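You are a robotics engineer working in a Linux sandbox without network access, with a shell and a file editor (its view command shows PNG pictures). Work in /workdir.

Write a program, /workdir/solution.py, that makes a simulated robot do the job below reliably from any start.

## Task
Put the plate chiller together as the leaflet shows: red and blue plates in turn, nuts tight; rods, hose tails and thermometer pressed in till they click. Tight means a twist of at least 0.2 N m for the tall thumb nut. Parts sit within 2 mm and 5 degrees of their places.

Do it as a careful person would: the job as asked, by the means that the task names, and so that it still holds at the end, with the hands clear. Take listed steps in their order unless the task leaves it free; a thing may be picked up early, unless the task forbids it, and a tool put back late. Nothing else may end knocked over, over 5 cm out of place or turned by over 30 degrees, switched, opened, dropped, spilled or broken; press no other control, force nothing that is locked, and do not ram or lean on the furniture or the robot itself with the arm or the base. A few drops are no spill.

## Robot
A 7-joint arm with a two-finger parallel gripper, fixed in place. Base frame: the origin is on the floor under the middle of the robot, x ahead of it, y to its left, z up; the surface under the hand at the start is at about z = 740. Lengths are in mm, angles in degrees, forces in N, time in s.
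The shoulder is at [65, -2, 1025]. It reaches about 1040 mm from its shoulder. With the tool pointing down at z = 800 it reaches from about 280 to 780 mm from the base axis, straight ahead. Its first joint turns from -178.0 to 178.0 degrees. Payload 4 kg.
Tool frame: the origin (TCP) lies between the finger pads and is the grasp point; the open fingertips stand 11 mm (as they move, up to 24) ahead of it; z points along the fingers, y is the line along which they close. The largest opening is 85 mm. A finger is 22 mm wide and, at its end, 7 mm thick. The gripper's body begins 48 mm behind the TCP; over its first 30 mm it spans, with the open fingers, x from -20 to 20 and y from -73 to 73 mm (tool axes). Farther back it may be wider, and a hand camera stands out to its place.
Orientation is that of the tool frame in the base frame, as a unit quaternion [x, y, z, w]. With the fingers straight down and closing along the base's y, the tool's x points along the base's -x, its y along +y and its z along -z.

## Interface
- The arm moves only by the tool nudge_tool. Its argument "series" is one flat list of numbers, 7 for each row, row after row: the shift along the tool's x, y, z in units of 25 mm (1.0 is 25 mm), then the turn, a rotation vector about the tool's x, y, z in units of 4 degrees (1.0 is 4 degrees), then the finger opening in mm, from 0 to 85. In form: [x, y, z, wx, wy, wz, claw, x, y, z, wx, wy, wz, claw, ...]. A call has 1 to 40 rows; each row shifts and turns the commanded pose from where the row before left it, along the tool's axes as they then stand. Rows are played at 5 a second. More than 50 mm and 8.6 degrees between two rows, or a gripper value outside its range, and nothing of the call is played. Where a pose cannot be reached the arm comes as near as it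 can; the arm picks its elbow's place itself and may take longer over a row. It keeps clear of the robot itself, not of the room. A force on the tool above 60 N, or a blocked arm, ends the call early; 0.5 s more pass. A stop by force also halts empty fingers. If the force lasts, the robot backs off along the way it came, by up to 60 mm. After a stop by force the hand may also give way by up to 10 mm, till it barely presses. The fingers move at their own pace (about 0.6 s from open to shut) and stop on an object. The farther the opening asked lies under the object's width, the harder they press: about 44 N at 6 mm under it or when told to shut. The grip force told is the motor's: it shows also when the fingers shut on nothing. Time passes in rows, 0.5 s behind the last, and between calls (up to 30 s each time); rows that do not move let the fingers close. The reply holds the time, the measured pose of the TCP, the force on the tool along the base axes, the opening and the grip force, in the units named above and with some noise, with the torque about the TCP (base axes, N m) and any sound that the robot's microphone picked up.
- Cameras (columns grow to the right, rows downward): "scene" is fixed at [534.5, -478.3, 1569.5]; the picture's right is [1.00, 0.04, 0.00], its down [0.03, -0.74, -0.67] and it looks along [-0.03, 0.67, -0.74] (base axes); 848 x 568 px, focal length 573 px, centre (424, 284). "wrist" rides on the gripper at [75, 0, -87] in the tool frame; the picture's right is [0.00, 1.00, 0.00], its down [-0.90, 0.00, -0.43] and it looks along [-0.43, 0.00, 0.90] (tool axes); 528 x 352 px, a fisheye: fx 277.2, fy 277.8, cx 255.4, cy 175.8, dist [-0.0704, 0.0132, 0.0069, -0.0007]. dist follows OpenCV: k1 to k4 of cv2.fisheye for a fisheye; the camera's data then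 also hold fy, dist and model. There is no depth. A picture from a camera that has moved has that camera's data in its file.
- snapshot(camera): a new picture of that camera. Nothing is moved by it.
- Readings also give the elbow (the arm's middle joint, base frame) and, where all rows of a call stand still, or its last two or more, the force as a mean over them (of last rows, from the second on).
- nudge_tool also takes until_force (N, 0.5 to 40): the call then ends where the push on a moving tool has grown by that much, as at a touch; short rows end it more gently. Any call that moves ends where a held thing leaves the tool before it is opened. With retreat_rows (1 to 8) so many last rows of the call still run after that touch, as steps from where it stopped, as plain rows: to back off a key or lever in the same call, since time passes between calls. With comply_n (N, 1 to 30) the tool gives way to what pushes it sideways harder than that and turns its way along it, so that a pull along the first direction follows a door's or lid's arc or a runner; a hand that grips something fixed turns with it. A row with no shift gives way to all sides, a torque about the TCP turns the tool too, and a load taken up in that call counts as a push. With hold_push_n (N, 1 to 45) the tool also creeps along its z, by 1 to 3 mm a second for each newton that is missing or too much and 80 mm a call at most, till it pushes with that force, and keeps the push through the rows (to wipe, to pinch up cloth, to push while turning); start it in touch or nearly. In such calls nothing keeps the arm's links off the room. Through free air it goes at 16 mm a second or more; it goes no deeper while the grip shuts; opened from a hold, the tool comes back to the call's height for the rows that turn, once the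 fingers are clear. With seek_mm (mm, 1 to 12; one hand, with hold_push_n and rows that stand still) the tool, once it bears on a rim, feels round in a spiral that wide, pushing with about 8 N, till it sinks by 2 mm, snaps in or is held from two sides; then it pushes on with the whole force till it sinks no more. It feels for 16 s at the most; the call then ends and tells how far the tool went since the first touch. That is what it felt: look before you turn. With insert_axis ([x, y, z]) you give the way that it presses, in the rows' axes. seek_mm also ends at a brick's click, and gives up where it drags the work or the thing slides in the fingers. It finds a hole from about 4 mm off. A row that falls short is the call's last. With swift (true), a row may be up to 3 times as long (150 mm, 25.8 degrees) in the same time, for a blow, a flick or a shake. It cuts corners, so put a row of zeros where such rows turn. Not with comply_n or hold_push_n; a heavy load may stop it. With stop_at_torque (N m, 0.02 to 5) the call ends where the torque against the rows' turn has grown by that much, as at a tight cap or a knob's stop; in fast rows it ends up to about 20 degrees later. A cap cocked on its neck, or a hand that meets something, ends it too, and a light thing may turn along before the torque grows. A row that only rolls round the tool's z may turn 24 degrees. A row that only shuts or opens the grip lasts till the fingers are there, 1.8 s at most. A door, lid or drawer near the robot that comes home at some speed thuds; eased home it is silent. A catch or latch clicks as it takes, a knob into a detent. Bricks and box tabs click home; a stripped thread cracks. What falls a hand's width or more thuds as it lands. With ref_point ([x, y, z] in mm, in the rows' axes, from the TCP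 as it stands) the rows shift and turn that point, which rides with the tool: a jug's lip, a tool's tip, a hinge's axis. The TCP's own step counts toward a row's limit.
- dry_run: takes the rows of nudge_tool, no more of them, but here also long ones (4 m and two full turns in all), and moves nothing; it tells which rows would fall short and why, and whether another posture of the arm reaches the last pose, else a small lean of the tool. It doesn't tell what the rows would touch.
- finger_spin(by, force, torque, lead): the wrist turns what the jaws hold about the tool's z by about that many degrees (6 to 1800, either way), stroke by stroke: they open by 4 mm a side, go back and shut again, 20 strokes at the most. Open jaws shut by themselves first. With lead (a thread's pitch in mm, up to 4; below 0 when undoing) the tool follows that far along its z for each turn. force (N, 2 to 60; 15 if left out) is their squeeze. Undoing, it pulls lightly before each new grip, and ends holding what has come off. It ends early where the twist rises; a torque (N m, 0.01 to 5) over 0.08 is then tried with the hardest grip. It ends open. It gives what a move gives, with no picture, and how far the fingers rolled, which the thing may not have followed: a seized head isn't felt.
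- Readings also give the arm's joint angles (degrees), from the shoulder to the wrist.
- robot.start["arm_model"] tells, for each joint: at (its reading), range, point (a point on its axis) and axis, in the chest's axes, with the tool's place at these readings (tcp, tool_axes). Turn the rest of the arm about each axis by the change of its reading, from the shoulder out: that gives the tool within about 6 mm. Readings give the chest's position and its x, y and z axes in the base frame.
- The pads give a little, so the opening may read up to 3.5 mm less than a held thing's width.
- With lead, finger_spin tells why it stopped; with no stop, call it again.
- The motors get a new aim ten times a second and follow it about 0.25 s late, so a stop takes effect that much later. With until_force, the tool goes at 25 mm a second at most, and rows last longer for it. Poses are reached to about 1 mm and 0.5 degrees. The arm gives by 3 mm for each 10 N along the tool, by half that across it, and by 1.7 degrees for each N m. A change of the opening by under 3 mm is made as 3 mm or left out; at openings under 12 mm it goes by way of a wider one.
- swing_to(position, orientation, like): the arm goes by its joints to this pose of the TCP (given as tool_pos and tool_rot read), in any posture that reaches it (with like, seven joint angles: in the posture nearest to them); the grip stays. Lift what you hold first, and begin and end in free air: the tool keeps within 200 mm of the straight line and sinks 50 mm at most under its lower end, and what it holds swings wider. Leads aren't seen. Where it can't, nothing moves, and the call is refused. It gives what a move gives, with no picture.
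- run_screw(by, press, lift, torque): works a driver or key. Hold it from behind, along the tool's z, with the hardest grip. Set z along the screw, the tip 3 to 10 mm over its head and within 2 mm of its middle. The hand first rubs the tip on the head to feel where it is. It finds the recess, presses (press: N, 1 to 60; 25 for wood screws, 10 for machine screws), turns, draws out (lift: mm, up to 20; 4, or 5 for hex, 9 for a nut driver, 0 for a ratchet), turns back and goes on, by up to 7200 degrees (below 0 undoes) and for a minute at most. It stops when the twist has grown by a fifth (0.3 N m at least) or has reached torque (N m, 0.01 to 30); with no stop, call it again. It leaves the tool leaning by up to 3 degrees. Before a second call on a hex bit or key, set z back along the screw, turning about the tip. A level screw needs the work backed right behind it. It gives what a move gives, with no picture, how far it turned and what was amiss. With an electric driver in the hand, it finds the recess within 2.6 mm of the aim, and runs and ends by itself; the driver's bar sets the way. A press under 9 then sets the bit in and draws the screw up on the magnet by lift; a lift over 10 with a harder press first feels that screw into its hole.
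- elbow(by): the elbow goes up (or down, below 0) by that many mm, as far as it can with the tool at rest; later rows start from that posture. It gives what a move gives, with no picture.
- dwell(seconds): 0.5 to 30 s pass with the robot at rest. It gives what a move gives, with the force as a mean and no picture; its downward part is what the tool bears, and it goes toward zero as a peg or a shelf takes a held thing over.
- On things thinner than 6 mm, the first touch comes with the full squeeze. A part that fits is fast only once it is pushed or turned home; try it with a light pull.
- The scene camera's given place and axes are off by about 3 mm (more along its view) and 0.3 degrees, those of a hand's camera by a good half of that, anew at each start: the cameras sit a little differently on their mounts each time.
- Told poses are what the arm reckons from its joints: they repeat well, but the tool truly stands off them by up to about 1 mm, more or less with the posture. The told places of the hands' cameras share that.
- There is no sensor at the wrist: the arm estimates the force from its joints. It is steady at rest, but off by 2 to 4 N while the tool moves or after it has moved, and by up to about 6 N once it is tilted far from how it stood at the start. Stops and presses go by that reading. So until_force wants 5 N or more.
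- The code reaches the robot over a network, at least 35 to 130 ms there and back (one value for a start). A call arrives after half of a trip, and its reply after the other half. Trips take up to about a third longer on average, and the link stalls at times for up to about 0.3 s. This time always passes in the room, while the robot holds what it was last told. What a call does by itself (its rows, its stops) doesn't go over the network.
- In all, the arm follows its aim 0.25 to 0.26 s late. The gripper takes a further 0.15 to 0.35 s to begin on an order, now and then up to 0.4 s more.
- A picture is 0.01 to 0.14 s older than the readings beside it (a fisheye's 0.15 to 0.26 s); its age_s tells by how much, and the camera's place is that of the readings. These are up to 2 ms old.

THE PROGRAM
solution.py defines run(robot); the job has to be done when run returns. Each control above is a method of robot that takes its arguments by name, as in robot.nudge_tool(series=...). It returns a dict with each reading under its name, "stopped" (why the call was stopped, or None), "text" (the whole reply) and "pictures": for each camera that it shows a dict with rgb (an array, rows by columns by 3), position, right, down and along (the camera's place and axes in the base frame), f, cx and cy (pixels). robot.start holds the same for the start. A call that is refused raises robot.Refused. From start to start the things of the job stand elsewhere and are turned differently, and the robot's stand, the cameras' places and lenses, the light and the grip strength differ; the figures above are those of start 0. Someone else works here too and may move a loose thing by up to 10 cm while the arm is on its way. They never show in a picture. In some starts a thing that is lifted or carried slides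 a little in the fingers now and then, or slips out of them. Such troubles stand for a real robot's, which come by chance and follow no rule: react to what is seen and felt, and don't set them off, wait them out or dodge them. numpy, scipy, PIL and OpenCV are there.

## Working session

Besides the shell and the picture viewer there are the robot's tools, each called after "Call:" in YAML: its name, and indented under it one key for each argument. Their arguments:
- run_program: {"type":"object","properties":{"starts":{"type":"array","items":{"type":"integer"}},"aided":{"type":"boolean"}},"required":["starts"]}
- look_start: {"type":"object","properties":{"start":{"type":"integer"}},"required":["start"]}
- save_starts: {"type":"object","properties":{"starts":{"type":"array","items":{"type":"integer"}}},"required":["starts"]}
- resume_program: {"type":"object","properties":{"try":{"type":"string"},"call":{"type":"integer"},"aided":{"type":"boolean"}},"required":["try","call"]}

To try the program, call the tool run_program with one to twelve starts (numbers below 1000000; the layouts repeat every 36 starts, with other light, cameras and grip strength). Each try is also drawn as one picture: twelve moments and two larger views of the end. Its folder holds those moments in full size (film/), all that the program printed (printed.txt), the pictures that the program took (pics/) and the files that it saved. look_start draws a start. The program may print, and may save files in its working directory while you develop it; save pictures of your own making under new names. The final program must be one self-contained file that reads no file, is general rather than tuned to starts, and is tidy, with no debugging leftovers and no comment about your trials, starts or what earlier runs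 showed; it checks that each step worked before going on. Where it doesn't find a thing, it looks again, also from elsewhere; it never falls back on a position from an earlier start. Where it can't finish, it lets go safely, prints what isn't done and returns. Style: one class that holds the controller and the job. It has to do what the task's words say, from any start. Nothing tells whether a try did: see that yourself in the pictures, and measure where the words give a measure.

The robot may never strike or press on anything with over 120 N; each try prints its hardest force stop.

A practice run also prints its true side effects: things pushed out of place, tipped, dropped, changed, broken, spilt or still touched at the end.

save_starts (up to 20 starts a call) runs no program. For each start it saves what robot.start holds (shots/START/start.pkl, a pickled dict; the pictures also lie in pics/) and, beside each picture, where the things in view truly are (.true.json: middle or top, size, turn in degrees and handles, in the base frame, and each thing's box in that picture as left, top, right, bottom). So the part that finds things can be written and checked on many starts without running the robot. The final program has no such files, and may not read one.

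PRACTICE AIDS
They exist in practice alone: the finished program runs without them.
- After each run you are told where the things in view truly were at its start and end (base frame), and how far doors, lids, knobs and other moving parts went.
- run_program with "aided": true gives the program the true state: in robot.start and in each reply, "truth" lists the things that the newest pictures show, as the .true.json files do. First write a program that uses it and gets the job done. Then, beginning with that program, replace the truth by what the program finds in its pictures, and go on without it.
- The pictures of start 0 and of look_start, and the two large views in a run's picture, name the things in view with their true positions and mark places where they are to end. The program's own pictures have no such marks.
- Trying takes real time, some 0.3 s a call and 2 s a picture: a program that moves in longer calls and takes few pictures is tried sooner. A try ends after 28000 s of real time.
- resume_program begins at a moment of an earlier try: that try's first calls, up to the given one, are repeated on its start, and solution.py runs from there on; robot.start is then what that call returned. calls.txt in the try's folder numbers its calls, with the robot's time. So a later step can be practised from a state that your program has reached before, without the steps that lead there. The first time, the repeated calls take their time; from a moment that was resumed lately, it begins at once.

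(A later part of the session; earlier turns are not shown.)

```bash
                self.take_stock(self.overview(8))
                continue
            part = min(loose, key=lambda part: (part.seen, level_distance(part.pos, self.shoulder)))
            if not part.seen:
                part = self.search(part)
            if kind == 'cover':
                self.cover = part
            grips = self.end_grips(part)
            if grips:
                return self.take(part, grips[0])
            if kind == 'plate':
                self.draw_nearer(part)
            elif kind in SIDE_GRIPS:
                self.turn_round(part)
        raise RuntimeError(f'no {name_of(kind, colour)} could be taken')
E
cat > src/60_job.py <<'E'

    # ---- Putting together

    def seat_pose(self, holder, place, turned):
        """The tool's pose that has the held part upright at a place on the holder."""
        axes = holder.axes @ yawed(turned) @ self.held_axes.T
        return point_of(holder, *place) - axes @ self.held_at, axes

    def line_up(self, holder, place, entry):
        """Brings the held part to just over where it enters, by sight; gives the tool's pose with the part seated."""
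        part = self.held
        for _ in range(3):
            ways = []
            for turned in range(0, 360, 180 if part.kind in BOXES else 10):
                pos, axes = self.seat_pose(holder, place, turned)
                joints = self.posture(pos, axes)
                if joints is not None:
                    room = 10 if part.kind == 'plate' else self.room(pos, axes, self.opening + 10)
                    ways.append((abs(joints[6]) / 40 - min(room, 10), turned))
            if not ways:
                raise RuntimeError('the chiller is out of reach')
            turned = min(ways)[1]
            pos, axes = self.seat_pose(holder, place, turned)
            over = max(entry + 18, (CARRY_HEIGHT if part.kind in BOXES else 0) - point_of(holder, *place)[2])
            self.travel(pos + over * UP, axes)
            view = self.look()
            self.sight_hold(view)
            if self.sight_chiller(view):
                pos, axes = self.seat_pose(holder, place, turned)
                self.move(pos + (entry + 8) * UP, axes, 10)
                miss = (point_of(holder, *place) - part.pos) * [1, 1, 0]
                self.move(self.aim + miss - 4 * UP)
                return self.aim * [1, 1, 0] + pos[2] * UP
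        raise RuntimeError('the chiller does not stay in its place')

    def bear_down(self, force, **options):
        self.press(force, insert_axis=(-UP @ self.aim_axes).tolist(), **options)

    def leave(self, part, holder, place, spare=12):
        """Lets go of a part that is in its place, and lifts the hand clear of it."""
        self.jaws(self.opening + spare)
        turned = heading(part.axes[:, 0] @ holder.axes)
        part.pos, part.axes = point_of(holder, *place), holder.axes @ yawed(180 * round(turned / 180))
        part.fixed = True

    def rise(self, height=CARRY_HEIGHT + 25):
        self.move(self.within_reach(np.r_[self.aim[:2], max(self.aim[2], height)], self.aim_axes), step=20)

    def lies_flat(self, part):
        """Whether a picture shows the plate level and at its height on the stack."""
        view = self.look()
        self.sight_chiller(view)
        trial = thing(part.kind, part.pos, part.axes, part.colour)
        self.fit(trial, [view], (1.5, 1.5, 4, 2, 2, 1))
        self.flat = trial
        return (trial.match > LEAST_MATCH[part.kind] and abs(trial.pos[2] - part.pos[2]) < 3
                and level_distance(trial.pos, part.pos) < 2.5 and angle_between(trial.axes[:, 2], UP) < 3)

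    def stack_plate(self, level):
        part, place = self.held, (0, 0, 15 + PLATE_PITCH * level)
        seated = self.line_up(self.base, place, 79 - place[2])
        tips = part.pos[2] - (self.pos[2] - fingertip(self.opening))
        if self.feel(seated + max(-1, tips + 1.5) * UP, 8.0) > 6:
            raise RuntimeError('the gasket plate does not go down the rods')
        self.leave(part, self.base, place, 10)
        self.rise()
        if not self.lies_flat(part):
            part.fixed = part.seen = False
            raise RuntimeError('the gasket plate does not lie flat on the stack')

    def lay_cover(self):
        part, place = self.held, (0, 0, 15 + PLATE_PITCH * 8)
        seated = self.line_up(self.base, place, 83 - place[2])
        if self.feel(seated - 2 * UP, 12.0) > 10:
            self.bear_down(14, seek_mm=4)
            if self.feel(np.r_[self.aim[:2], seated[2] - 2], 12.0) > 10:
                raise RuntimeError('the pressure plate does not go over the studs')
        self.leave(part, self.base, place)
        self.rise(CARRY_HEIGHT + 50)
        if not self.lies_flat(part):
            part.fixed = part.seen = False
            raise RuntimeError('the pressure plate does not lie flat on the stack')

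    def push_in(self, holder, place, entry):
        """Presses the held rod, hose tail or thermometer into its hole till it clicks."""
        part = self.held
        seated = self.line_up(holder, place, entry)
        self.clicked = False
        self.feel(seated - 2 * UP, 7.0, 3.0)
        if not self.clicked:
            self.bear_down(25, seek_mm=4)
        if not self.clicked and part.pos[2] < point_of(holder, *place)[2] + entry - 4:
            self.bear_down(42, rows=12)
        if not self.clicked:
            raise RuntimeError(f'the {name_of(part.kind, part.colour)} did not click')
        self.leave(part, holder, place)
        self.rise(surface(part)[:, 2].max() + 40)

    def set_nut(self, stud):
        part, place = self.held, (*stud, 65.3)
        seated = self.line_up(self.base, place, 83 - place[2])
        if self.feel(seated - 2 * UP, 6.0, 3.0) > 9:
            self.bear_down(9, seek_mm=4)
            if self.feel(np.r_[self.aim[:2], seated[2] - 2], 6.0, 3.0) > 9:
                raise RuntimeError('the thumb nut does not go over its stud')
        self.leave(part, self.base, place, 9)
        self.rise(surface(part)[:, 2].max() + 32)
        self.tighten(part)

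    def tighten(self, nut):
        """Screws a nut down stroke by stroke till it is tight; tells how far it went round."""
        self.fingers_on(nut)
        total = 0.0
        for _ in range(14):
            place = np.r_[nut.pos[:2], TABLE + 76.5 + fingertip(25)]
            self.roll(self.joints[6] - 145)
            self.move(place)
            self.jaws(0)
            if not 21 < self.opening < 28:
                raise RuntimeError('the fingers missed the thumb nut')
            start = self.joints[6]
            ran = self.roll(290, hold_push_n=4, stop_at_torque=0.25)
            tight = not ran and self.wring()
            total += start - self.joints[6]
            self.jaws(34)
            if tight:
                nut.pos = np.r_[nut.pos[:2], self.cover.pos[2] + 10]
                self.rise(CARRY_HEIGHT + 25)
                return total
        raise RuntimeError('a thumb nut does not get tight')

    def fingers_on(self, nut):
        for _ in range(3):
            over = np.r_[nut.pos[:2], TABLE + 126]
            axes = facing(heading(over - self.shoulder) + np.clip(self.joints[6], -140, 140))
            self.travel(over, axes, 36)
            if self.sight_chiller(self.look()):
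                self.move(np.r_[nut.pos[:2], self.aim[2] - 4])
                if self.feel(np.r_[nut.pos[:2], TABLE + 76.5 + fingertip(25)]) < 3:
                    return
                self.rise()
        raise RuntimeError('the fingers do not get round the thumb nut')

    def wring(self):
        """Turns on in small steps till the twist is well over what counts as tight; tells whether it got there."""
        gripped = 0.0
        for _ in range(14):
            if self.joints[6] < -162:
                return False
            self.roll(5)
            self.read(self.robot.dwell(seconds=0.5))
            gripped = self.reply['moment'][2]
            if gripped > 0.38:
                break
        self.jaws(34)
        self.read(self.robot.dwell(seconds=0.5))
        self.twist = gripped - self.reply['moment'][2]
        return self.twist > 0.3

    def install(self, kind, colour, put_in_place):
        """Fetches a part and puts it in its place, again if it is lost or does not go in."""
        for _ in range(8):
            try:
                if self.held is None:
                    self.fetch(kind, colour)
                return put_in_place()
            except RuntimeError as problem:
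                print(f'Trying again: {problem}.')
                self.back_off()
        raise RuntimeError(f'a {name_of(kind, colour)} could not be put in its place')

    def back_off(self):
        if self.held is None and self.reply['gripper_force'] > 5:
            self.jaws(self.opening + 12)
        self.glide([(self.within_reach(self.aim + max(15, CARRY_HEIGHT + 40 - self.aim[2]) * UP, self.aim_axes), self.aim_axes)], 15)

    def fit_rods(self):
        for hole in ROD_HOLES:
            self.install('rod', None, lambda: self.push_in(self.base, (*hole, 3.5), 11.5))

    def fit_plates(self):
        for level in range(8):
            self.install('plate', ('red', 'blue')[level % 2], lambda: self.stack_plate(level))

    def fit_cover(self):
        self.install('cover', None, self.lay_cover)

    def fit_nuts(self):
        for stud in STUDS:
            self.install('nut', None, lambda: self.set_nut(stud))
        for _ in range(3):
            if max([self.tighten(part) for part in self.parts if part.kind == 'nut']) < 60:
                return

    def fit_tails(self):
        for colour in SOCKETS:
            for socket in SOCKETS[colour]:
                self.install('tail', colour, lambda: self.push_in(self.cover, (*socket, 13), 12))

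    def fit_thermometer(self):
        self.install('thermometer', None, lambda: self.push_in(self.cover, (0, 0, 10.5), 17.5))

    def let_go(self):
        """Sets down whatever is still in the hand, and lifts the hand clear."""
        self.back_off()
        if self.held is not None:
            spot = self.free_spots(self.held)[0]
            low = self.pos + np.r_[spot[:2] - centre(self.held)[:2], TABLE - surface(self.held)[:, 2].min()]
            self.travel(low + 30 * UP, self.aim_axes)
            self.feel(low - 3 * UP)
            self.jaws(self.opening + 16)
        self.rise(TABLE + 220)

    def run(self):
        steps = [('finding the kit', self.survey), ('guide rods', self.fit_rods), ('gasket plates', self.fit_plates),
                 ('pressure plate', self.fit_cover), ('thumb nuts', self.fit_nuts), ('hose tails', self.fit_tails),
                 ('thermometer', self.fit_thermometer)]
        try:
            while steps:
                steps[0][1]()
                steps.pop(0)
            print('The plate chiller is put together.')
        except (RuntimeError, self.robot.Refused) as problem:
            print(f'Stopped: {problem}. Not done:', ', '.join(name for name, _ in steps))
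        try:
            self.let_go()
        except (RuntimeError, self.robot.Refused) as problem:
            print(f'The hand could not be cleared: {problem}.')


def run(robot):
    ChillerAssembly(robot).run()
E
python3 - <<'E'
p='src/10_head.py';s=open(p).read()
s=s.replace("""BLOCK_RODS = [(-66, 28.5), (66, 28.5)]
BLOCK_WELL = (0, 28.5)
RACK_PITCH = 86.0
""","""BLOCK_HOLES = {'rod': [(-66, 28.5, 14), (66, 28.5, 14)], 'thermometer': [(0, 28.5, 8)]}
RACK_PITCH, RACK_TOP = 86.0, TABLE + 14
KIT = [('cover', None, 1), ('base', None, 1), ('block', None, 1), ('plate', 'red', 4), ('plate', 'blue', 4), ('rod', None, 2),
       ('tail', 'red', 2), ('tail', 'blue', 2), ('thermometer', None, 1), ('nut', None, 4)]
""")
s=s.replace("NAMES = {","""# Tilts at which a part may be set down to be gripped anew, the most helpful first.
SET_DOWN_TILTS = {'rod': (0, 90), 'nut': (0, 75, 85), 'tail': (0, 90), 'thermometer': (43.6,)}
# How far a held part may be from where it is thought: along and about x, y and z.
HOLD_DOUBT = {'rod': (0.2, 0.2, 2, 0, 0, 0), 'plate': (1, 1, 3, 1.5, 1.5, 0.5), 'cover': (1, 1, 3, 1, 1, 1.5),
              'nut': (0.3, 0.3, 2, 0, 0, 0), 'tail': (0.3, 0.3, 2, 0, 0, 0), 'thermometer': (2, 2, 3, 1, 1, 0)}
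NAMES = {""")
open(p,'w').write(s)
E
./build.sh
cat > devwrap.py <<'E'
"""development wrapper: logs calls and keeps pictures"""
import sys,pickle,time,traceback,copy
from chiller import *
np.set_printoptions(precision=1,suppress=True,linewidth=250)
def pose(p): return '%s %s y%.1f t%.1f m%.2f'%(name_of(p.kind,p.colour),p.pos,heading(p.axes[:,0]),angle_between(p.axes[:,2],UP),p.match)
class Dev(ChillerAssembly):
    def __init__(s,robot):
        s.L=open('log.txt','w',buffering=1);s.S=open('shots.pk','wb');s.n=0;s.depth=0;s.t0=time.process_time();s.pending=None
        pickle.dump({k:v for k,v in robot.start.items()},s.S)
        super().__init__(robot)
    def log(s,*a): print('%6.1f'%s.reply['clock'],' '*s.depth,*a,file=s.L)
    def state(s): return copy.deepcopy({k:v for k,v in s.__dict__.items() if k in('parts','base','block','cover','held','held_at','held_axes','mount','table_outline','table_colour','table_sector','aim','aim_axes','claw','pos','axes','opening','joints')})
    def read(s,r):
        super().read(r)
        x=[l[:110] for l in r.get('text','').split('\n') if l.startswith(('heard','stopped','the tool went')) or 'short' in l]
        if x: s.log('   >',s.pos,'F',r['ft_force'],'g',s.opening,x)
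    def develop(s,pic,pos,axes,opening):
        v=super().develop(pic,pos,axes,opening);v.n=s.n
        ok,buf=cv2.imencode('.png',pic['rgb'])
        pickle.dump(dict(pic,rgb=buf,n=s.n,state=s.state(),clock=s.reply['clock']),s.S);s.S.flush();s.n+=1
        return v
def wrapm(name,after=None,before=None):
    f=getattr(ChillerAssembly,name,None)
    if f is None: return
    def g(s,*a,**k):
        if before: s.log(name,before(s,*a,**k))
        s.depth+=1
        try: r=f(s,*a,**k)
        except RuntimeError as e:
            if not getattr(e,'logged',0): s.log('!!',name,e,s.pos,s.joints);e.logged=1
            raise
        finally: s.depth-=1
        if after: s.log(name+':',after(s,r,*a,**k))
        return r
    setattr(Dev,name,g)
wrapm('survey',lambda s,r:'mount %s cpu %.0f\n'%(s.mount.round(2).tolist(),time.process_time()-s.t0)+'\n'.join('      '+pose(p) for p in s.parts))
wrapm('install',lambda s,r,*a:'done cpu %.0f'%(time.process_time()-s.t0),lambda s,k,c,*a:(k,c))
wrapm('travel',lambda s,r,p,*a,**k:'%s e%s j%s'%(s.pos,s.pos-p,np.round(s.joints[[2,4,6]])))
wrapm('swing',lambda s,r,*a,**k:'%s'%s.joints)
wrapm('feel',lambda s,r,p,*a,**k:'short %.1f at %s e%s'%(r,s.pos,s.pos-p))
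wrapm('press',lambda s,r,f,*a,**k:'%s %s F%s clicked %s'%(f,s.pos,s.reply['ft_force'],s.clicked))
wrapm('confirm',lambda s,r,p,v:'#%d %s %s'%(v.n,r,pose(p)))
wrapm('search',lambda s,r,p:'#%d %s'%(s.n-1,pose(r)),lambda s,p:pose(p))
wrapm('take',lambda s,r,p,g:'open %.1f F%.0f at %s'%(s.opening,s.reply['gripper_force'],s.held_at),lambda s,p,g:'%s lean %.0f open %.0f cost %.1f'%(pose(p),angle_between(g.axes[:,2],-UP),g.opening,g.cost))
wrapm('sight_hold',lambda s,r,v:'#%d at %s m%.2f tilt %.1f'%(v.n,s.held_at,s.held.match,angle_between(s.held_axes[:,2],-UP)))
wrapm('lies_flat',lambda s,r,p:'%s d%s %s'%(r,s.flat.pos-p.pos,pose(s.flat)))
wrapm('plan_turn',lambda s,r,p:'to %s lean %.0f cpu %.0f'%(r[1],angle_between(r[2][:,2],-UP),time.process_time()-s.t0))
wrapm('draw_nearer',lambda s,r,p:pose(p),lambda s,p:pose(p))
wrapm('wring',lambda s,r:'%s twist %.2f j7 %.0f'%(r,getattr(s,'twist',0),s.joints[6]))
wrapm('tighten',lambda s,r,n:'%.0f deg'%r)
wrapm('line_up',lambda s,r,h,p,e:'miss %s'%(point_of(h,*p)-s.held.pos))
for n in ('move','fetch','push_in','stack_plate','lay_cover','set_nut','sight_chiller','look_at','send'): wrapm(n)
def guard(j,f):
    try: f()
    except Exception: traceback.print_exc(file=j.L);traceback.print_exc(limit=-2,file=sys.stdout)
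    j.log('END cpu %.0f'%(time.process_time()-j.t0));pickle.dump(dict(n=-1,state=j.state()),j.S);j.S.close();j.L.close()
E
cat >> off.py <<'E'
def load(run):
    f=open(f'/workdir/runs/{run}/shots.pk','rb');st=pickle.load(f);S=[]
    while 1:
        try: S.append(pickle.load(f))
        except Exception: break
    return st,S
def at(st,S,n):
    """job as it stood when picture n was taken, and the view"""
    import copy
    j=ChillerAssembly(SimpleNamespace(start=st));j.__dict__.update(copy.deepcopy(S[n]['state']));return j,(view(j,S[n]) if 'rgb' in S[n] else None)
def view(j,p):
    q=dict(p,rgb=cv2.imdecode(p['rgb'],1));s=p['state'];v=j.develop(q,s['pos'],s['axes'],s['opening']);v.rgb=q['rgb'];v.n=p['n'];return v
def show(run,ns,out='/workdir/v/a.png',cols=3,scale=1,marks=True):
    st,S=load(run);ims=[]
    for n in ns:
        j,v=at(st,S,n);im=overlay(j,v,j.parts if marks else [],scale,covering=[]);cv2.putText(im,'%s #%d %.0f'%(run,n,S[n]['clock']),(3,14),0,.5,(255,0,255),2);ims.append(im)
    if out: mont(ims,out,cols)
    return ims
E
cat > /tmp/a.py <<'E'
import sys; sys.path.insert(0,'/workdir/dev')
from off import *
for run in RUNS:
    j,W,st=job(run);S=W[:7];t=time.time()
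    j.find_table(S);j.parts=[j.find_leaflet(S)];miss=j.take_stock(S)
    out=[run,miss,j.sector().round(),'%.0fs'%(time.time()-t)]
    order=sorted(j.parts,key=lambda p:['rod','plate','cover','nut','tail','thermometer',p.kind].index(p.kind))
    for p in order:
        if p.kind not in END_GRIPS: continue
        t=time.time();g=j.end_grips(p)
        if g: o='%.0f'%g[0].cost
        elif p.kind=='plate': o='far'
        else:
            try: g,pos,ax=j.plan_turn(p);o='T(%.0f,%.0f,c%.0f,d%.0f,t%.0f)'%(angle_between(g.axes[:,2],-UP),angle_between(ax[:,2],-UP),g.cost,level_distance(pos,g.pos),angle_between(ax@g.axes.T@p.axes[:,2],UP))
            except RuntimeError: o='NONE'
        out.append(p.kind[0]+o+('[%.0fs]'%(time.time()-t) if time.time()-t>1.5 else '')+('m%.2f'%p.match if p.kind=='rod' else ''))
        j.parts=[q for q in j.parts if q is not p]
    print(*out)
E
python3 /tmp/a.py
```

```text
012_start0 [] [-17. 103.] 14s r0m0.57 r0m0.64 p7 p7 p8 p7 p7 p7 pfar p7 c2 n0 n6 n1 n1 tT(0,0,c2,d147,t90) tNONE tT(35,55,c4,d46,t0) tNONE t15
012_start1 [] [-18. 100.] 17s r0m0.59 r0m0.61 pfar p7 p7 p7 p8 p8 p8 p8 c1 n0 n5 n0 n0 tT(50,40,c8,d18,t0) tT(50,40,c6,d53,t0) tNONE tT(5,5,c1,d40,t90) tT(0,0,c5,d88,t44)
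012_start2 [] [-47.  57.] 10s r0m0.51 r0m0.54 pfar pfar p7 p7 pfar p8 p8 p8 c1 n1 n2 n0 n0 tNONE tT(0,0,c0,d16,t90) tT(45,45,c7,d28,t0) tT(35,55,c4,d213,t0) t3
012_start5 [] [-59.  62.] 12s r0m0.53 r0m0.59 p7 pfar p7 p7 pfar p8 p8 p8 c1 n0 n0 n0 n0 tT(50,40,c5,d74,t0) tT(50,40,c5,d78,t0) tT(0,0,c1,d95,t90) tT(35,55,c8,d49,t0) tNONE
012_start9 [] [-23.  88.] 17s r0m0.56 r0m0.56 p8 p8 p8 p8 p7 pfar p7 p7 c2 n2 nT(25,25,c3,d207,t0) n0 n0 tT(0,0,c10,d138,t90) tT(35,55,c4,d22,t0) tT(35,55,c4,d64,t0) tT(0,0,c1,d32,t90) t12
012_start13 [] [-13.  93.] 14s r0m0.52 r0m0.62 p7 p8 p8 p8 p11 pfar pfar p7 c2 n0 n0 n2 n0 tT(40,50,c4,d13,t0) tT(35,55,c4,d38,t0) tT(35,55,c7,d23,t0) tT(50,40,c9,d64,t0) t15
012_start15 [] [-74.  54.] 12s r0m0.56 r0m0.62 p15 p7 p8 p8 p7 pfar p7 p7 c3 n0 n2 n0 n0 tNONE tT(45,45,c5,d47,t0) tT(0,0,c0,d22,t90) tT(0,0,c5,d159,t90) t1
012_start21 [] [-16. 102.] 16s r0m0.57 r0m0.65 p7 p8 p8 p7 p7 pfar p7 pfar c1 n0 n0 n0 n0 tT(35,55,c8,d130,t0) tNONE tT(45,45,c5,d71,t0) tT(40,50,c5,d25,t0) t15
012_start23 [] [-17.  98.] 19s r0m0.55 r0m0.57 p7 p7 p8 p8 p7 p7 pfar p7 c2 n0 n0 n0 n1 tT(35,55,c4,d24,t0) tT(35,55,c8,d57,t0) tT(35,55,c8,d216,t0) tNONE tT(0,0,c0,d24,t44)
012_start29 ['guide rod'] [-117.    6.] 21s rNONEm0.30 p8 p8 p8 p8 p7 p7 p7 p7 c2 n0 n0 n1 n1 tT(50,40,c6,d17,t0) tNONE tT(35,55,c5,d79,t0) tT(5,5,c1,d66,t90) t2
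012_start31 [] [-20. 101.] 19s r0m0.47 r0m0.56 pfar p8 p8 p8 p7 pfar pfar p7 c2 n0 n0 n0 n3 tT(40,50,c4,d49,t0) tT(40,50,c5,d19,t0) tNONE tT(35,55,c4,d122,t0) t9
```

```bash
cd /workdir; ls; ls dev dev/src; wc -l dev/src/*.py; cat dev/build.sh; cat dev/src/10_head.py
```

```text
dev
geo.py
mont.py
pics
rect.py
runs
shots
solution.py
start0
v
dev:
__pycache__
ba.py
base.py
build.sh
cam.py
chiller.py
core.py
ctl.py
devwrap.py
off.py
src
stock.py
vw.py

dev/src:
10_head.py
20_init.py
30_see.py
40_look.py
50_grip.py
60_job.py
  306 dev/src/10_head.py
  202 dev/src/20_init.py
  204 dev/src/30_see.py
  197 dev/src/40_look.py
  205 dev/src/50_grip.py
  232 dev/src/60_job.py
 1346 total
#!/bin/sh
cat /workdir/dev/src/*.py > /workdir/dev/chiller.py
"""Puts the plate chiller together: rods, gasket plates, pressure plate, nuts, hose tails, thermometer."""
from functools import lru_cache
from itertools import product
from types import SimpleNamespace

import cv2
import numpy as np
from scipy.ndimage import map_coordinates
from scipy.spatial.transform import Rotation

TABLE = 740.0
UP = np.array([0.0, 0.0, 1.0])
UPPER_ARM, FOREARM, WRIST_TO_TCP = 420.8, 314.4, 309.5
SHORTEST_SPAN, LONGEST_SPAN = 255.0, 726.0
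CARRY_HEIGHT = 838.0
CAMERA_AT = np.array([75.0, 0.0, -88.0])

# The kit, in each part's own frame: mm, z up from its lower end. "cover" is the pressure plate.
ROD_HOLES = [(-84, 0), (84, 0)]
STUDS = [(-44, -42), (44, 42), (-44, 42), (44, -42)]
SOCKETS = {'red': [(-64, -14.5), (64, 14.5)], 'blue': [(-64, 14.5), (64, -14.5)]}
BLOCK_HOLES = {'rod': [(-66, 28.5, 14), (66, 28.5, 14)], 'thermometer': [(0, 28.5, 8)]}
RACK_PITCH, RACK_TOP = 86.0, TABLE + 14
KIT = [('cover', None, 1), ('base', None, 1), ('block', None, 1), ('plate', 'red', 4), ('plate', 'blue', 4), ('rod', None, 2),
       ('tail', 'red', 2), ('tail', 'blue', 2), ('thermometer', None, 1), ('nut', None, 4)]
PLATE_PITCH = 4.2
GASKET = [(-44, 26.2), (72, 26.2), (75.5, 23), (75.5, 7), (72, 3.8), (59, 2.5), (56.5, -1), (49, -23), (44, -26.2)]

# Boxes: x, y, half length, half width, bottom, top.
BOXES = {
    'base': [(0, 0, 100, 56, 0, 15)],
    'block': [(0, 0, 80, 47.5, 0, 25.5)],
    'plate': [(0, 0, 91, 28, 0, 2.3), (0, 0, 76.5, 27.5, 2.3, 4.2)],
    'cover': [(0, 0, 97, 28, 0, 10), (-44, 0, 13, 55, 0, 10), (44, 0, 13, 55, 0, 10)],
    'rack': [(x, 0, 6, 170, 0, 14) for x in (-49, 49)] + [(0, y, 43, 6, 0, 10) for y in (-86, 0, 86)],
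    'leaflet': [(0, 1.5, 213, 1.5, 0, 302)],
}
# Round pieces: x, y, bottom, top, radius.
ROUNDS = {
    'base': [(x, y, 15, 83, 4) for x, y in STUDS],
    'cover': [(x, y, 10, 25, 10.5) for x, y in SOCKETS['red'] + SOCKETS['blue']] + [(0, 0, 10, 28, 7)],
    'rod': [(0, 0, 0, 11.5, 3), (0, 0, 11.5, 63, 4), (0, 0, 63, 75, 2.8)],
    'nut': [(0, 0, 0, 12, 8), (0, 0, 12, 27, 12.8)],
    'tail': [(0, 0, 0, 12, 6.2), (0, 0, 12, 28, 9), (0, 0, 28, 51, 6.5)],
    'thermometer': [(0, 0, 0, 17.5, 2.25), (0, 0, 17.5, 29.5, 22)],
}
# Holes and painted circles: x, y, z, radius, the shade that is stronger inside.
CIRCLES = {
    'base': [(x, y, 15, 3.2, 'dark') for x, y in ROD_HOLES],
    'block': [(x, -29.5, 25.5, 6.65, 'dark') for x in (-66, -22, 22, 66)],
    'cover': ([(x, y, 24, 6.6, 'dark') for x, y in SOCKETS['red'] + SOCKETS['blue']] + [(0, 0, 28, 7, 'any')]
              + [(x, y, 10, 4.9, 'any') for x, y in STUDS + ROD_HOLES]),
    'nut': [(0, 0, 27, 4.2, 'dark'), (0, 0, 0, 4.2, 'dark')],
    'thermometer': [(0, 0, 29.5, 22, 'light')],
}
# How a part can lie: the tilt of its z, and the place along z that shows best from above.
RESTS = {
    'base': [(0, 15)], 'block': [(0, 25)], 'cover': [(0, 8)], 'plate': [(0, 3)], 'rod': [(90, 37)],
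    'nut': [(0, 27), (73, 16), (180, 9)], 'tail': [(90, 25), (0, 25), (180, 25)], 'thermometer': [(43.6, 28), (180, 17)],
}
# Least score of the shape seen from above, and least share of its lines, for a part to count as seen.
LEAST_SCORE = {'base': 0.4, 'block': 0.4, 'cover': 0.45, 'plate': 0.2, 'rod': 0.2, 'nut': 0.3, 'tail': 0.5, 'thermometer': 0.3}
LEAST_MATCH = {'base': 0.35, 'block': 0.3, 'cover': 0.35, 'plate': 0.33, 'rod': 0.25, 'nut': 0.33, 'tail': 0.33,
               'thermometer': 0.33}
# Gripped along its z: the width there, the deepest and the shallowest place for the fingertips, the most slant.
END_GRIPS = {'rod': (8, 39, 51, 0), 'plate': (56, -11.5, 2.5, 0), 'cover': (14, 11.5, 17.5, 16), 'nut': (25.5, 3, 17, 16),
             'tail': (13, 29, 37, 0), 'thermometer': (44, 10, 22, 16)}
# Gripped from aside: the width and the place along z.
SIDE_GRIPS = {'rod': (8, 42), 'nut': (25.5, 19), 'tail': (18, 21), 'thermometer': (44, 23.5)}
# Tilts at which a part may be set down to be gripped anew, the most helpful first.
SET_DOWN_TILTS = {'rod': (0, 90), 'nut': (0, 75, 85), 'tail': (0, 90), 'thermometer': (43.6,)}
# How far a held part may be from where it is thought: along and about x, y and z.
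HOLD_DOUBT = {'rod': (0.2, 0.2, 2, 0, 0, 0), 'plate': (1, 1, 3, 1.5, 1.5, 0.5), 'cover': (1, 1, 3, 1, 1, 1.5),
              'nut': (0.3, 0.3, 2, 0, 0, 0), 'tail': (0.3, 0.3, 2, 0, 0, 0), 'thermometer': (2, 2, 3, 1, 1, 0)}
NAMES = {'rod': 'guide rod', 'plate': 'gasket plate', 'cover': 'pressure plate', 'nut': 'thumb nut', 'tail': 'hose tail'}
SHADES = {'base': 'grey', 'block': 'wood', 'cover': 'grey', 'rod': 'wood', 'nut': 'grey', 'thermometer': 'grey'}


def turn(vector):
    """Rotation matrix of a rotation vector in degrees."""
    return cv2.Rodrigues(np.radians(np.asarray(vector, float)))[0]


def turn_vector(matrix):
    """Rotation vector, in degrees, of a rotation matrix."""
    return np.degrees(Rotation.from_matrix(matrix).as_rotvec())


def yawed(angle):
    return turn([0, 0, angle])


def heading(vector):
    return np.degrees(np.arctan2(vector[1], vector[0]))


def wrap(angle, period=360.0):
    return (angle + period / 2) % period - period / 2


def unit(vector):
    return vector / (np.linalg.norm(vector, axis=-1, keepdims=True) + 1e-9)


def angle_between(a, b):
    return np.degrees(np.arccos(np.clip(unit(a) @ unit(b), -1, 1)))


def level_distance(a, b):
    return np.hypot(a[0] - b[0], a[1] - b[1])


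def facing(yaw, tilt=0.0):
    """Tool axes: fingers down, camera side towards yaw, fingers leaning that way by tilt."""
    return yawed(yaw) @ np.diag([1.0, -1.0, -1.0]) @ turn([0, tilt, 0])


def fingertip(opening):
    """How far the fingertips stand ahead of the TCP."""
    return np.sqrt(57.15 ** 2 - (opening / 2 - 5.5) ** 2) - 32.85


def thing(kind, pos, axes, colour=None):
    return SimpleNamespace(kind=kind, pos=np.array(pos, float), axes=axes, colour=colour, fixed=False, seen=True,
                           match=0.0)


def point_of(part, *local):
    return part.pos + part.axes @ np.array(local, float)


def name_of(kind, colour=None):
    return ' '.join(filter(None, [colour, NAMES.get(kind, kind)]))


def box_points(low, high, spacing):
    """Points on the faces of a box."""
    grid = np.array(list(product(*(np.linspace(a, b, 2 + int(abs(b - a) / spacing)) for a, b in zip(low, high)))))
    return grid[((grid == grid.min(0)) | (grid == grid.max(0))).any(1)]


def circle_points(x, y, z, radius, count):
    angle = np.linspace(0, 2 * np.pi, count, endpoint=False)
    return np.stack([x + radius * np.cos(angle), y + radius * np.sin(angle), np.full(count, float(z))], 1)


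@lru_cache(None)
def pieces(kind):
    """Surface points of each convex piece of a part."""
    boxes = [box_points((x - a, y - b, low), (x + a, y + b, high), 12) for x, y, a, b, low, high in BOXES.get(kind, [])]
    return boxes + [np.concatenate([circle_points(x, y, z, r, 16) for z in np.linspace(low, high, 4)])
                    for x, y, low, high, r in ROUNDS.get(kind, [])]


def surface(part):
    return np.concatenate(pieces(part.kind)) @ part.axes.T + part.pos


def middle(kind):
    points = np.concatenate(pieces(kind))
    return (points.min(0) + points.max(0)) / 2


def centre(part):
    return point_of(part, *middle(part.kind))


def resting(kind, place, axes, support, colour=None, anchor=None):
    """A part with its middle (or the anchor on its z) over the place and its lowest point on the support's height."""
    part = thing(kind, np.r_[place[:2], 0] - axes @ (middle(kind) if anchor is None else anchor * UP), axes, colour)
    part.pos[2] += support - surface(part)[:, 2].min()
    return part


def gap(points, part):
    """Distance of each point from the part, below zero inside it."""
    x, y, z = np.moveaxis((points - part.pos) @ part.axes, -1, 0)
    result = np.full(x.shape, np.inf)
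    for cx, cy, a, b, low, high in BOXES.get(part.kind, []):
        result = np.minimum(result, np.maximum.reduce([abs(x - cx) - a, abs(y - cy) - b, low - z, z - high]))
    for cx, cy, low, high, r in ROUNDS.get(part.kind, []):
        result = np.minimum(result, np.maximum.reduce([np.hypot(x - cx, y - cy) - r, low - z, z - high]))
    return result


@lru_cache(None)
def hand_pieces(opening):
    """Surface points of fingers, links, body, camera and wrist in the tool frame."""
    side, tip = opening / 2, fingertip(opening)
    links = [(11, 3.6, (side + 3.6, tip - 3.6), (side + 3.6, tip - 34)),
             (13.5, 6.5, (side + 9, tip - 40), (side + 25.5, tip - 51)),
             (19.5, 6, (side + 7.5, tip - 44.5), (13.2, -77.5)),
             (12, 6, (side + 25.5, tip - 51), (60, -65 - 0.28 * opening))]
    result = []
    for (width, radius, start, end), sign in product(links, (-1, 1)):
        span = np.subtract(end, start)
        bar = box_points((-width, -radius, -radius), (width, np.linalg.norm(span) + radius, radius), 7)
        result.append((bar @ turn([heading(span), 0, 0]).T + [0, *start]) * [1, sign, 1])
    body = [((-30, -38, -80), (30, 38, -63)), ((-38, -40, -150), (38, 40, -80)), ((-56, -20, -122), (-38, 20, -80)),
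            ((-45, -45, -320), (70, 45, -150))]
    camera = box_points((-30, -17, -32), (15, 17, 0), 15) @ turn([0, -25.5, 0]).T + CAMERA_AT
    return result + [box_points(low, high, 18) for low, high in body] + [camera]


def hand_points(pos, axes, opening):
    return np.concatenate(hand_pieces(round(opening))) @ axes.T + pos


def camera_pose(view, mount):
    """The camera's place and axes: as told, put right by how it really sits on its mount."""
    return view.eye + view.lens @ mount[:3], view.lens @ turn(mount[3:])


def project(view, mount, points):
    """Pixel (column, row) of each point in a picture of the wrist's fisheye."""
    eye, axes = camera_pose(view, mount)
    x, y, z = np.moveaxis((points - eye) @ axes, -1, 0)
    radius = np.hypot(x, y) + 1e-9
    angle = np.arctan2(radius, z)
    bent = angle * np.polyval([*view.dist[::-1], 1], np.minimum(angle, 1.2) ** 2) / radius
    return np.stack([view.cx + view.fx * bent * x, view.cy + view.fy * bent * y], -1)


def sample(image, pixels, outside=0.0):
    return map_coordinates(image, [pixels[..., 1], pixels[..., 0]], order=1, cval=outside)


def shades(rgb, table):
    """How much each pixel looks like each material, judged against the table's colour."""
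    tone = np.log(cv2.GaussianBlur(rgb.astype(np.float32), (0, 0), 0.7) + 8)
    u, v = tone[..., 0] - tone[..., 1] - table[0], tone[..., 2] - tone[..., 1] - table[1]
    solid = np.clip((np.hypot(u, v) - 0.03) / 0.11, 0, 1)
    maps = {'red': (u + 1.2 * np.minimum(v - 0.1, 0) - 0.22) / 0.4, 'blue': (v - u - 0.1) / 0.4,
            'wood': np.minimum(-0.02 - v, u - 0.1) / 0.1, 'table': 1 - solid,
            'grey': np.minimum(solid, 2 - np.hypot(u - 0.14, v - 0.13) / 0.09)}
    maps = {name: np.clip(value, 0, 1).astype(np.float32) for name, value in maps.items()}
    light = np.exp(tone.mean(-1) - table[2])
    maps.update(light=light, dark=-light, redness=np.float32(u + np.minimum(v, 0)), blueness=np.float32(v - u),
                u=np.float32(u), v=np.float32(v))
    return maps


def outline(part, eye):
    """The part's lines that face the eye, in its own frame: points, directions, shade and whether it is a cord."""
    eye = (eye - part.pos) @ part.axes
    lines = []

    def straight(a, b, shade='any', cord=False):
        a, b = np.array(a, float), np.array(b, float)
        count = int(np.clip(np.linalg.norm(b - a) / 3, 2, 24))
        lines.append((a + np.outer((np.arange(count) + 0.5) / count, b - a), np.tile(unit(b - a), (count, 1)), shade, cord))

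    def ring(x, y, z, radius, shade='any', cord=False):
        points = circle_points(x, y, z, radius, int(np.clip(2.5 * radius, 16, 40)))
        lines.append((points, np.cross(UP, points - [x, y, z]) / radius * np.sign(eye[2] - z), shade, cord))

    if part.kind == 'plate':
        side = 1 if part.colour == 'red' else -1
        loop = [(turned * x, turned * side * y, 3.5) for turned in (1, -1) for x, y in GASKET]
        for a, b in zip(loop, np.roll(loop, -1, 0)):
            straight(a, b, part.colour + 'ness', True)
        for x in (-1, 1):
            ring(64 * x, -14.5 * x * side, 3.5, 9, part.colour + 'ness', True)
    elif part.kind == 'leaflet':
        corners = [(-213, 0, 200), (-213, 0, 0), (213, 0, 0), (213, 0, 200)]
        for a, b in zip(corners, corners[1:]):
            straight(a, b)
    else:
        for x, y, a, b, low, high in BOXES.get(part.kind, []):
            corners = np.array([(x - a, y - b), (x + a, y - b), (x + a, y + b), (x - a, y + b)], float)
            for start, end in zip(corners, np.roll(corners, -1, 0)):
                near = (eye[:2] - start) @ [end[1] - start[1], start[0] - end[0]] > 0
                z = low if near and part.kind != 'base' else high
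                straight((*start, z), (*end, z))
                outer = gap(lines[-1][0] * [1, 1, 0] + (low + high) / 2 * UP, thing(part.kind, 0, np.eye(3))) > -0.1
                lines[-1] = (lines[-1][0][outer], lines[-1][1][outer], 'any', False)
    for x, y, low, high, radius in ROUNDS.get(part.kind, []) if part.kind != 'cover' else []:
        spread = np.degrees(np.arccos(min(1, radius / level_distance(eye, (x, y)))))
        for side in (-spread, spread):
            flank = [x, y, 0] + yawed(heading(eye - [x, y, 0]) + side) @ [radius, 0, 0]
            straight(flank + low * UP, flank + high * UP)
        if part.kind not in ('base', 'rod'):
            ring(x, y, low, radius)
            ring(x, y, high, radius)
    for circle in CIRCLES.get(part.kind, []):
        ring(*circle)
    return lines


def stencil(part, cell):
    """Weights, seen from above, that score a shade inside the part's footprint against the rim around it."""
    half = int((np.abs(surface(part)[:, :2]).max() + 14) / cell)

    def drawn(points):
        return np.int32(np.round(16 * ((points @ part.axes.T + part.pos)[:, :2] / cell + half)))

    inside = np.zeros((2 * half + 1,) * 2, np.uint8)
    if part.kind == 'plate':
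        for points, *_ in outline(part, part.pos + UP):
            cv2.polylines(inside, [drawn(points)], False, 1, max(1, round(4 / cell)), shift=4)
    else:
        for points in pieces(part.kind)[part.kind == 'thermometer':]:
            cv2.fillConvexPoly(inside, cv2.convexHull(drawn(points)), 1, shift=4)
    away = cv2.distanceTransform(1 - inside, cv2.DIST_L2, 3) * cell
    rim = (away > 2.5) & (away < 10)
    return np.float32(inside / inside.sum() - rim / rim.sum())
```

```bash
cd /workdir; cat dev/src/20_init.py
```

```text
class ChillerAssembly:
    """The controller and the job. A step that goes amiss raises RuntimeError and is then tried again."""

    def __init__(self, robot):
        self.robot = robot
        points = robot.start['arm_model']['point']
        self.shoulder = np.array(robot.start['chest position']) + [*points[0][:2], points[1][2]]
        self.mount = np.zeros(6)
        self.table_colour = self.table_outline = None
        self.parts = []
        self.base = self.block = self.cover = None
        self.held = self.held_at = self.held_axes = None
        self.clicked = False
        self.read(robot.start)
        self.aim, self.aim_axes, self.claw = self.pos, self.axes, 85.0

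    # ---- Moving

    def read(self, reply):
        self.reply = reply
        self.pos = np.array(reply['tool_pos'], float)
        self.axes = Rotation.from_quat(reply['tool_rot']).as_matrix()
        self.joints = np.array(reply['joint angles'], float)
        self.opening = reply['opening']
        self.stopped = reply.get('stopped')
        self.clicked |= any(line.startswith('heard') and ('snap' in line or 'click' in line)
                            for line in reply.get('text', '').splitlines())
        if self.held is not None:
            self.held.pos, self.held.axes = self.pos + self.axes @ self.held_at, self.axes @ self.held_axes

    def hold(self, part):
        """Notes how the part sits in the hand."""
        self.held, self.held_at, self.held_axes = part, (part.pos - self.pos) @ self.axes, self.axes.T @ part.axes

    def send(self, rows, **options):
        """Plays the rows; tells whether they ran to their end."""
        before = self.opening
        for first in range(0, len(rows), 40):
            self.read(self.robot.nudge_tool(series=[float(v) for row in rows[first:first + 40] for v in row], **options))
            if self.held is not None and ('left the tool' in (self.stopped or '') or self.opening < before - 4):
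                lost, self.held = self.held, None
                lost.seen = False
                self.aim, self.aim_axes = self.pos, self.axes
                raise RuntimeError(f'the {name_of(lost.kind, lost.colour)} slipped out of the fingers')
            if self.stopped:
                return False
        return True

    def glide(self, poses, step=40.0, **options):
        """Goes through the poses in straight lines; tells whether it got to the last one unstopped."""
        rows, pos, axes = [], self.aim, self.aim_axes
        for next_pos, next_axes in poses:
            shift, twist = next_pos - pos, turn_vector(axes.T @ next_axes)
            count = int(max(1, np.ceil(np.linalg.norm(shift) / step), np.ceil(np.linalg.norm(twist) / 8)))
            rows += [[*(shift @ axes @ turn(twist * i / count)) / count / 25, *twist / count / 4, self.claw]
                     for i in range(count)]
            pos, axes = next_pos, next_axes
        if self.send(rows, **options):
            self.aim, self.aim_axes = pos, axes
            if np.linalg.norm(self.pos - pos) < 4 and np.linalg.norm(turn_vector(self.axes.T @ axes)) < 1.5:
                return True
        elif len(poses) == 1 and 'line' in self.reply['text']:
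            way = unit(pos - self.aim)
            self.aim = self.aim + way * ((self.pos - self.aim) @ way)
            return False
        self.aim, self.aim_axes = self.pos, self.axes
        return False

    def move(self, pos, axes=None, step=30.0):
        """Goes straight to a pose in free air."""
        pose = np.array(pos, float), self.aim_axes if axes is None else axes
        if not self.glide([pose], step) and (self.stopped or not self.glide([pose], step)):
            raise RuntimeError('the hand did not get where it was sent')

    def feel(self, pos, force=7.0, step=5.0):
        """Goes straight towards a place, but no farther than a touch; tells how far it stayed from it."""
        way = unit(pos - self.aim)
        self.glide([(pos, self.aim_axes)], step, until_force=force)
        return (pos - self.pos) @ way

    def press(self, force, rows=8, **options):
        self.send([[0] * 6 + [self.claw]] * rows, hold_push_n=force, **options)
        self.aim, self.aim_axes = self.pos, self.axes

    def roll(self, angle, **options):
        """Turns the tool about its z, clockwise seen from behind; tells whether it got all the way."""
        count = int(np.ceil(abs(angle) / 24))
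        ran = self.send([[0, 0, 0, 0, 0, angle / count / 4, self.claw]] * count, **options)
        self.aim_axes = self.aim_axes @ turn([0, 0, angle])
        if options or np.linalg.norm(turn_vector(self.axes.T @ self.aim_axes)) > 4:
            self.aim, self.aim_axes = self.pos, self.axes
        return ran

    def jaws(self, opening):
        self.held, self.claw = None, float(np.clip(opening, 0, 85))
        self.send([[0] * 6 + [self.claw]] * 2)

    def posture(self, pos, axes):
        """Joint angles that reach the pose with the elbow up and some room to spare, or None."""
        wrist = pos - WRIST_TO_TCP * axes[:, 2] - self.shoulder
        span = np.linalg.norm(wrist)
        if not SHORTEST_SPAN <= span <= LONGEST_SPAN:
            return None
        bend = np.degrees(np.arccos((span ** 2 - UPPER_ARM ** 2 - FOREARM ** 2) / (2 * UPPER_ARM * FOREARM)))
        lean = angle_between(wrist, UP) - np.degrees(np.arccos((span ** 2 + UPPER_ARM ** 2 - FOREARM ** 2)
                                                               / (2 * UPPER_ARM * span)))
        hand = (yawed(heading(wrist)) @ turn([0, lean + bend, 0])).T @ axes
        joints = np.array([heading(wrist), lean, 0, bend, -heading(hand[:, 2]), angle_between(hand[:, 2], UP),
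                           heading(hand[2])])
        return joints if abs(joints[4]) < 110 and 15 < joints[5] < 112 and abs(joints[6]) < 155 else None

    def within_reach(self, pos, axes):
        """The nearest place on the same level that the arm's length allows."""
        wrist = pos - WRIST_TO_TCP * axes[:, 2] - self.shoulder
        out = np.hypot(*wrist[:2])
        nearest, farthest = (np.sqrt(max(span ** 2 - wrist[2] ** 2, 0)) for span in (SHORTEST_SPAN + 1, LONGEST_SPAN - 1))
        return pos + unit(wrist * [1, 1, 0]) * (np.clip(out, nearest, farthest) - out)

    def room(self, pos, axes, opening, load=None, ignore=()):
        """The least gap from the hand, and a load given in the tool frame, to the things; below 0 at the table."""
        points = hand_points(pos, axes, opening)
        if points[:, 2].min() < TABLE + 1.2:
            return -1.0
        if load is not None:
            points = np.r_[points, load @ axes.T + pos]
        least = 100.0
        low = points[points[:, 2] < TABLE + 140]
        for part in self.parts:
            if part is self.held or any(part is other for other in ignore):
                continue
            if part.kind == 'leaflet':
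                least = min(least, gap(points, part).min() - 8)
            elif len(low) and level_distance(part.pos, pos) < (450 if part.kind in BOXES else 280):
                least = min(least, gap(low, part).min())
        return least

    def load(self):
        return None if self.held is None else (surface(self.held) - self.pos) @ self.axes

    def route(self, start, end, height, pull):
        """Poses on an arc round the arm's column at that height, drawn in by pull in the middle."""
        def described(pos, axes):
            wrist = pos - WRIST_TO_TCP * axes[:, 2] - self.shoulder
            own = yawed(-heading(wrist)) @ axes
            lean = unit(np.cross(-UP, own[:, 2])) * angle_between(-UP, own[:, 2])
            return np.array([heading(wrist), np.hypot(*wrist[:2]), max(pos[2], height), *lean,
                             heading(turn(-lean) @ own[:, 0])])

        first, last = described(*start), described(*end)
        change = last - first
        count = int(max(2, np.linalg.norm(end[0] - start[0]) / 30, pull / 10, abs(change[0]) / 4, abs(change[6]) / 10,
                        np.linalg.norm(change[3:6]) / 7))
        poses = []
        for share in np.linspace(0, 1, count + 1):
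            azimuth, out, z, *lean, twist = first + share * change
            axes = yawed(azimuth) @ turn(lean) @ facing(twist)
            pos = self.shoulder + yawed(azimuth) @ [out - pull * np.sin(np.pi * share), 0, 0] + WRIST_TO_TCP * axes[:, 2]
            poses.append((self.within_reach(np.r_[pos[:2], z], axes), axes))
        return poses

    def travel(self, pos, axes, claw=None, floor=CARRY_HEIGHT):
        """Up, round the column and down to a pose, with hand and load over the floor's height and clear of things."""
        if self.joints[1] < -30 or abs(self.joints[2]) > 25:
            self.move(self.within_reach(self.aim + max(0, 900 - self.aim[2]) * UP, self.aim_axes))
            self.swing(self.aim, self.aim_axes, needed=False)
        start, load = (self.aim, self.aim_axes), self.load()
        wide = self.opening if claw is None else max(self.opening, claw)
        body = np.concatenate(hand_pieces(round(wide)) + ([] if load is None else [load]))
        lowest = floor - min((body @ tool.T)[:, 2].min() for tool in (self.aim_axes, axes))
        for rise, pull in sorted(product(range(0, 300, 20), (0, 60, 120)), key=sum):
            poses = self.route(start, (pos, axes), lowest + rise, pull)
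            ends = min(self.room(*poses[0], wide, load), self.room(*poses[-1], wide, load))
            if all(self.room(*pose, wide, load) >= min(14, max(ends - 2, 4)) for pose in poses):
                break
        else:
            raise RuntimeError('there is no free way for the hand')
        if np.linalg.norm(poses[0][0] - self.aim) > 1 and claw is not None and claw != self.claw:
            self.move(*poses.pop(0))
        self.claw = self.claw if claw is None else float(np.clip(claw, 0, 85))
        poses += [(pos, axes)] * 2 if np.linalg.norm(poses[-1][0] - pos) > 1 else []
        if not self.glide(poses):
            if self.stopped:
                raise RuntimeError('the hand met something on its way')
            above = self.within_reach(np.r_[pos[:2], max(pos[2], lowest + rise + 60)], axes)
            self.move(self.within_reach(np.r_[self.aim[:2], max(self.aim[2], above[2])], self.aim_axes))
            self.swing(above, axes)
            self.move(pos, axes)

    def swing(self, pos, axes, needed=True):
        """Goes to a pose by the joints, into the posture with the elbow up."""
        joints = self.posture(pos, axes)
        like = {} if joints is None else {'like': joints.tolist()}
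        try:
            self.read(self.robot.swing_to(position=pos.tolist(), orientation=Rotation.from_matrix(axes).as_quat().tolist(),
                                          **like))
        except self.robot.Refused:
            if needed:
                self.move(pos, axes)
            return
        self.aim, self.aim_axes = (self.pos, self.axes) if self.stopped else (pos, axes)
```

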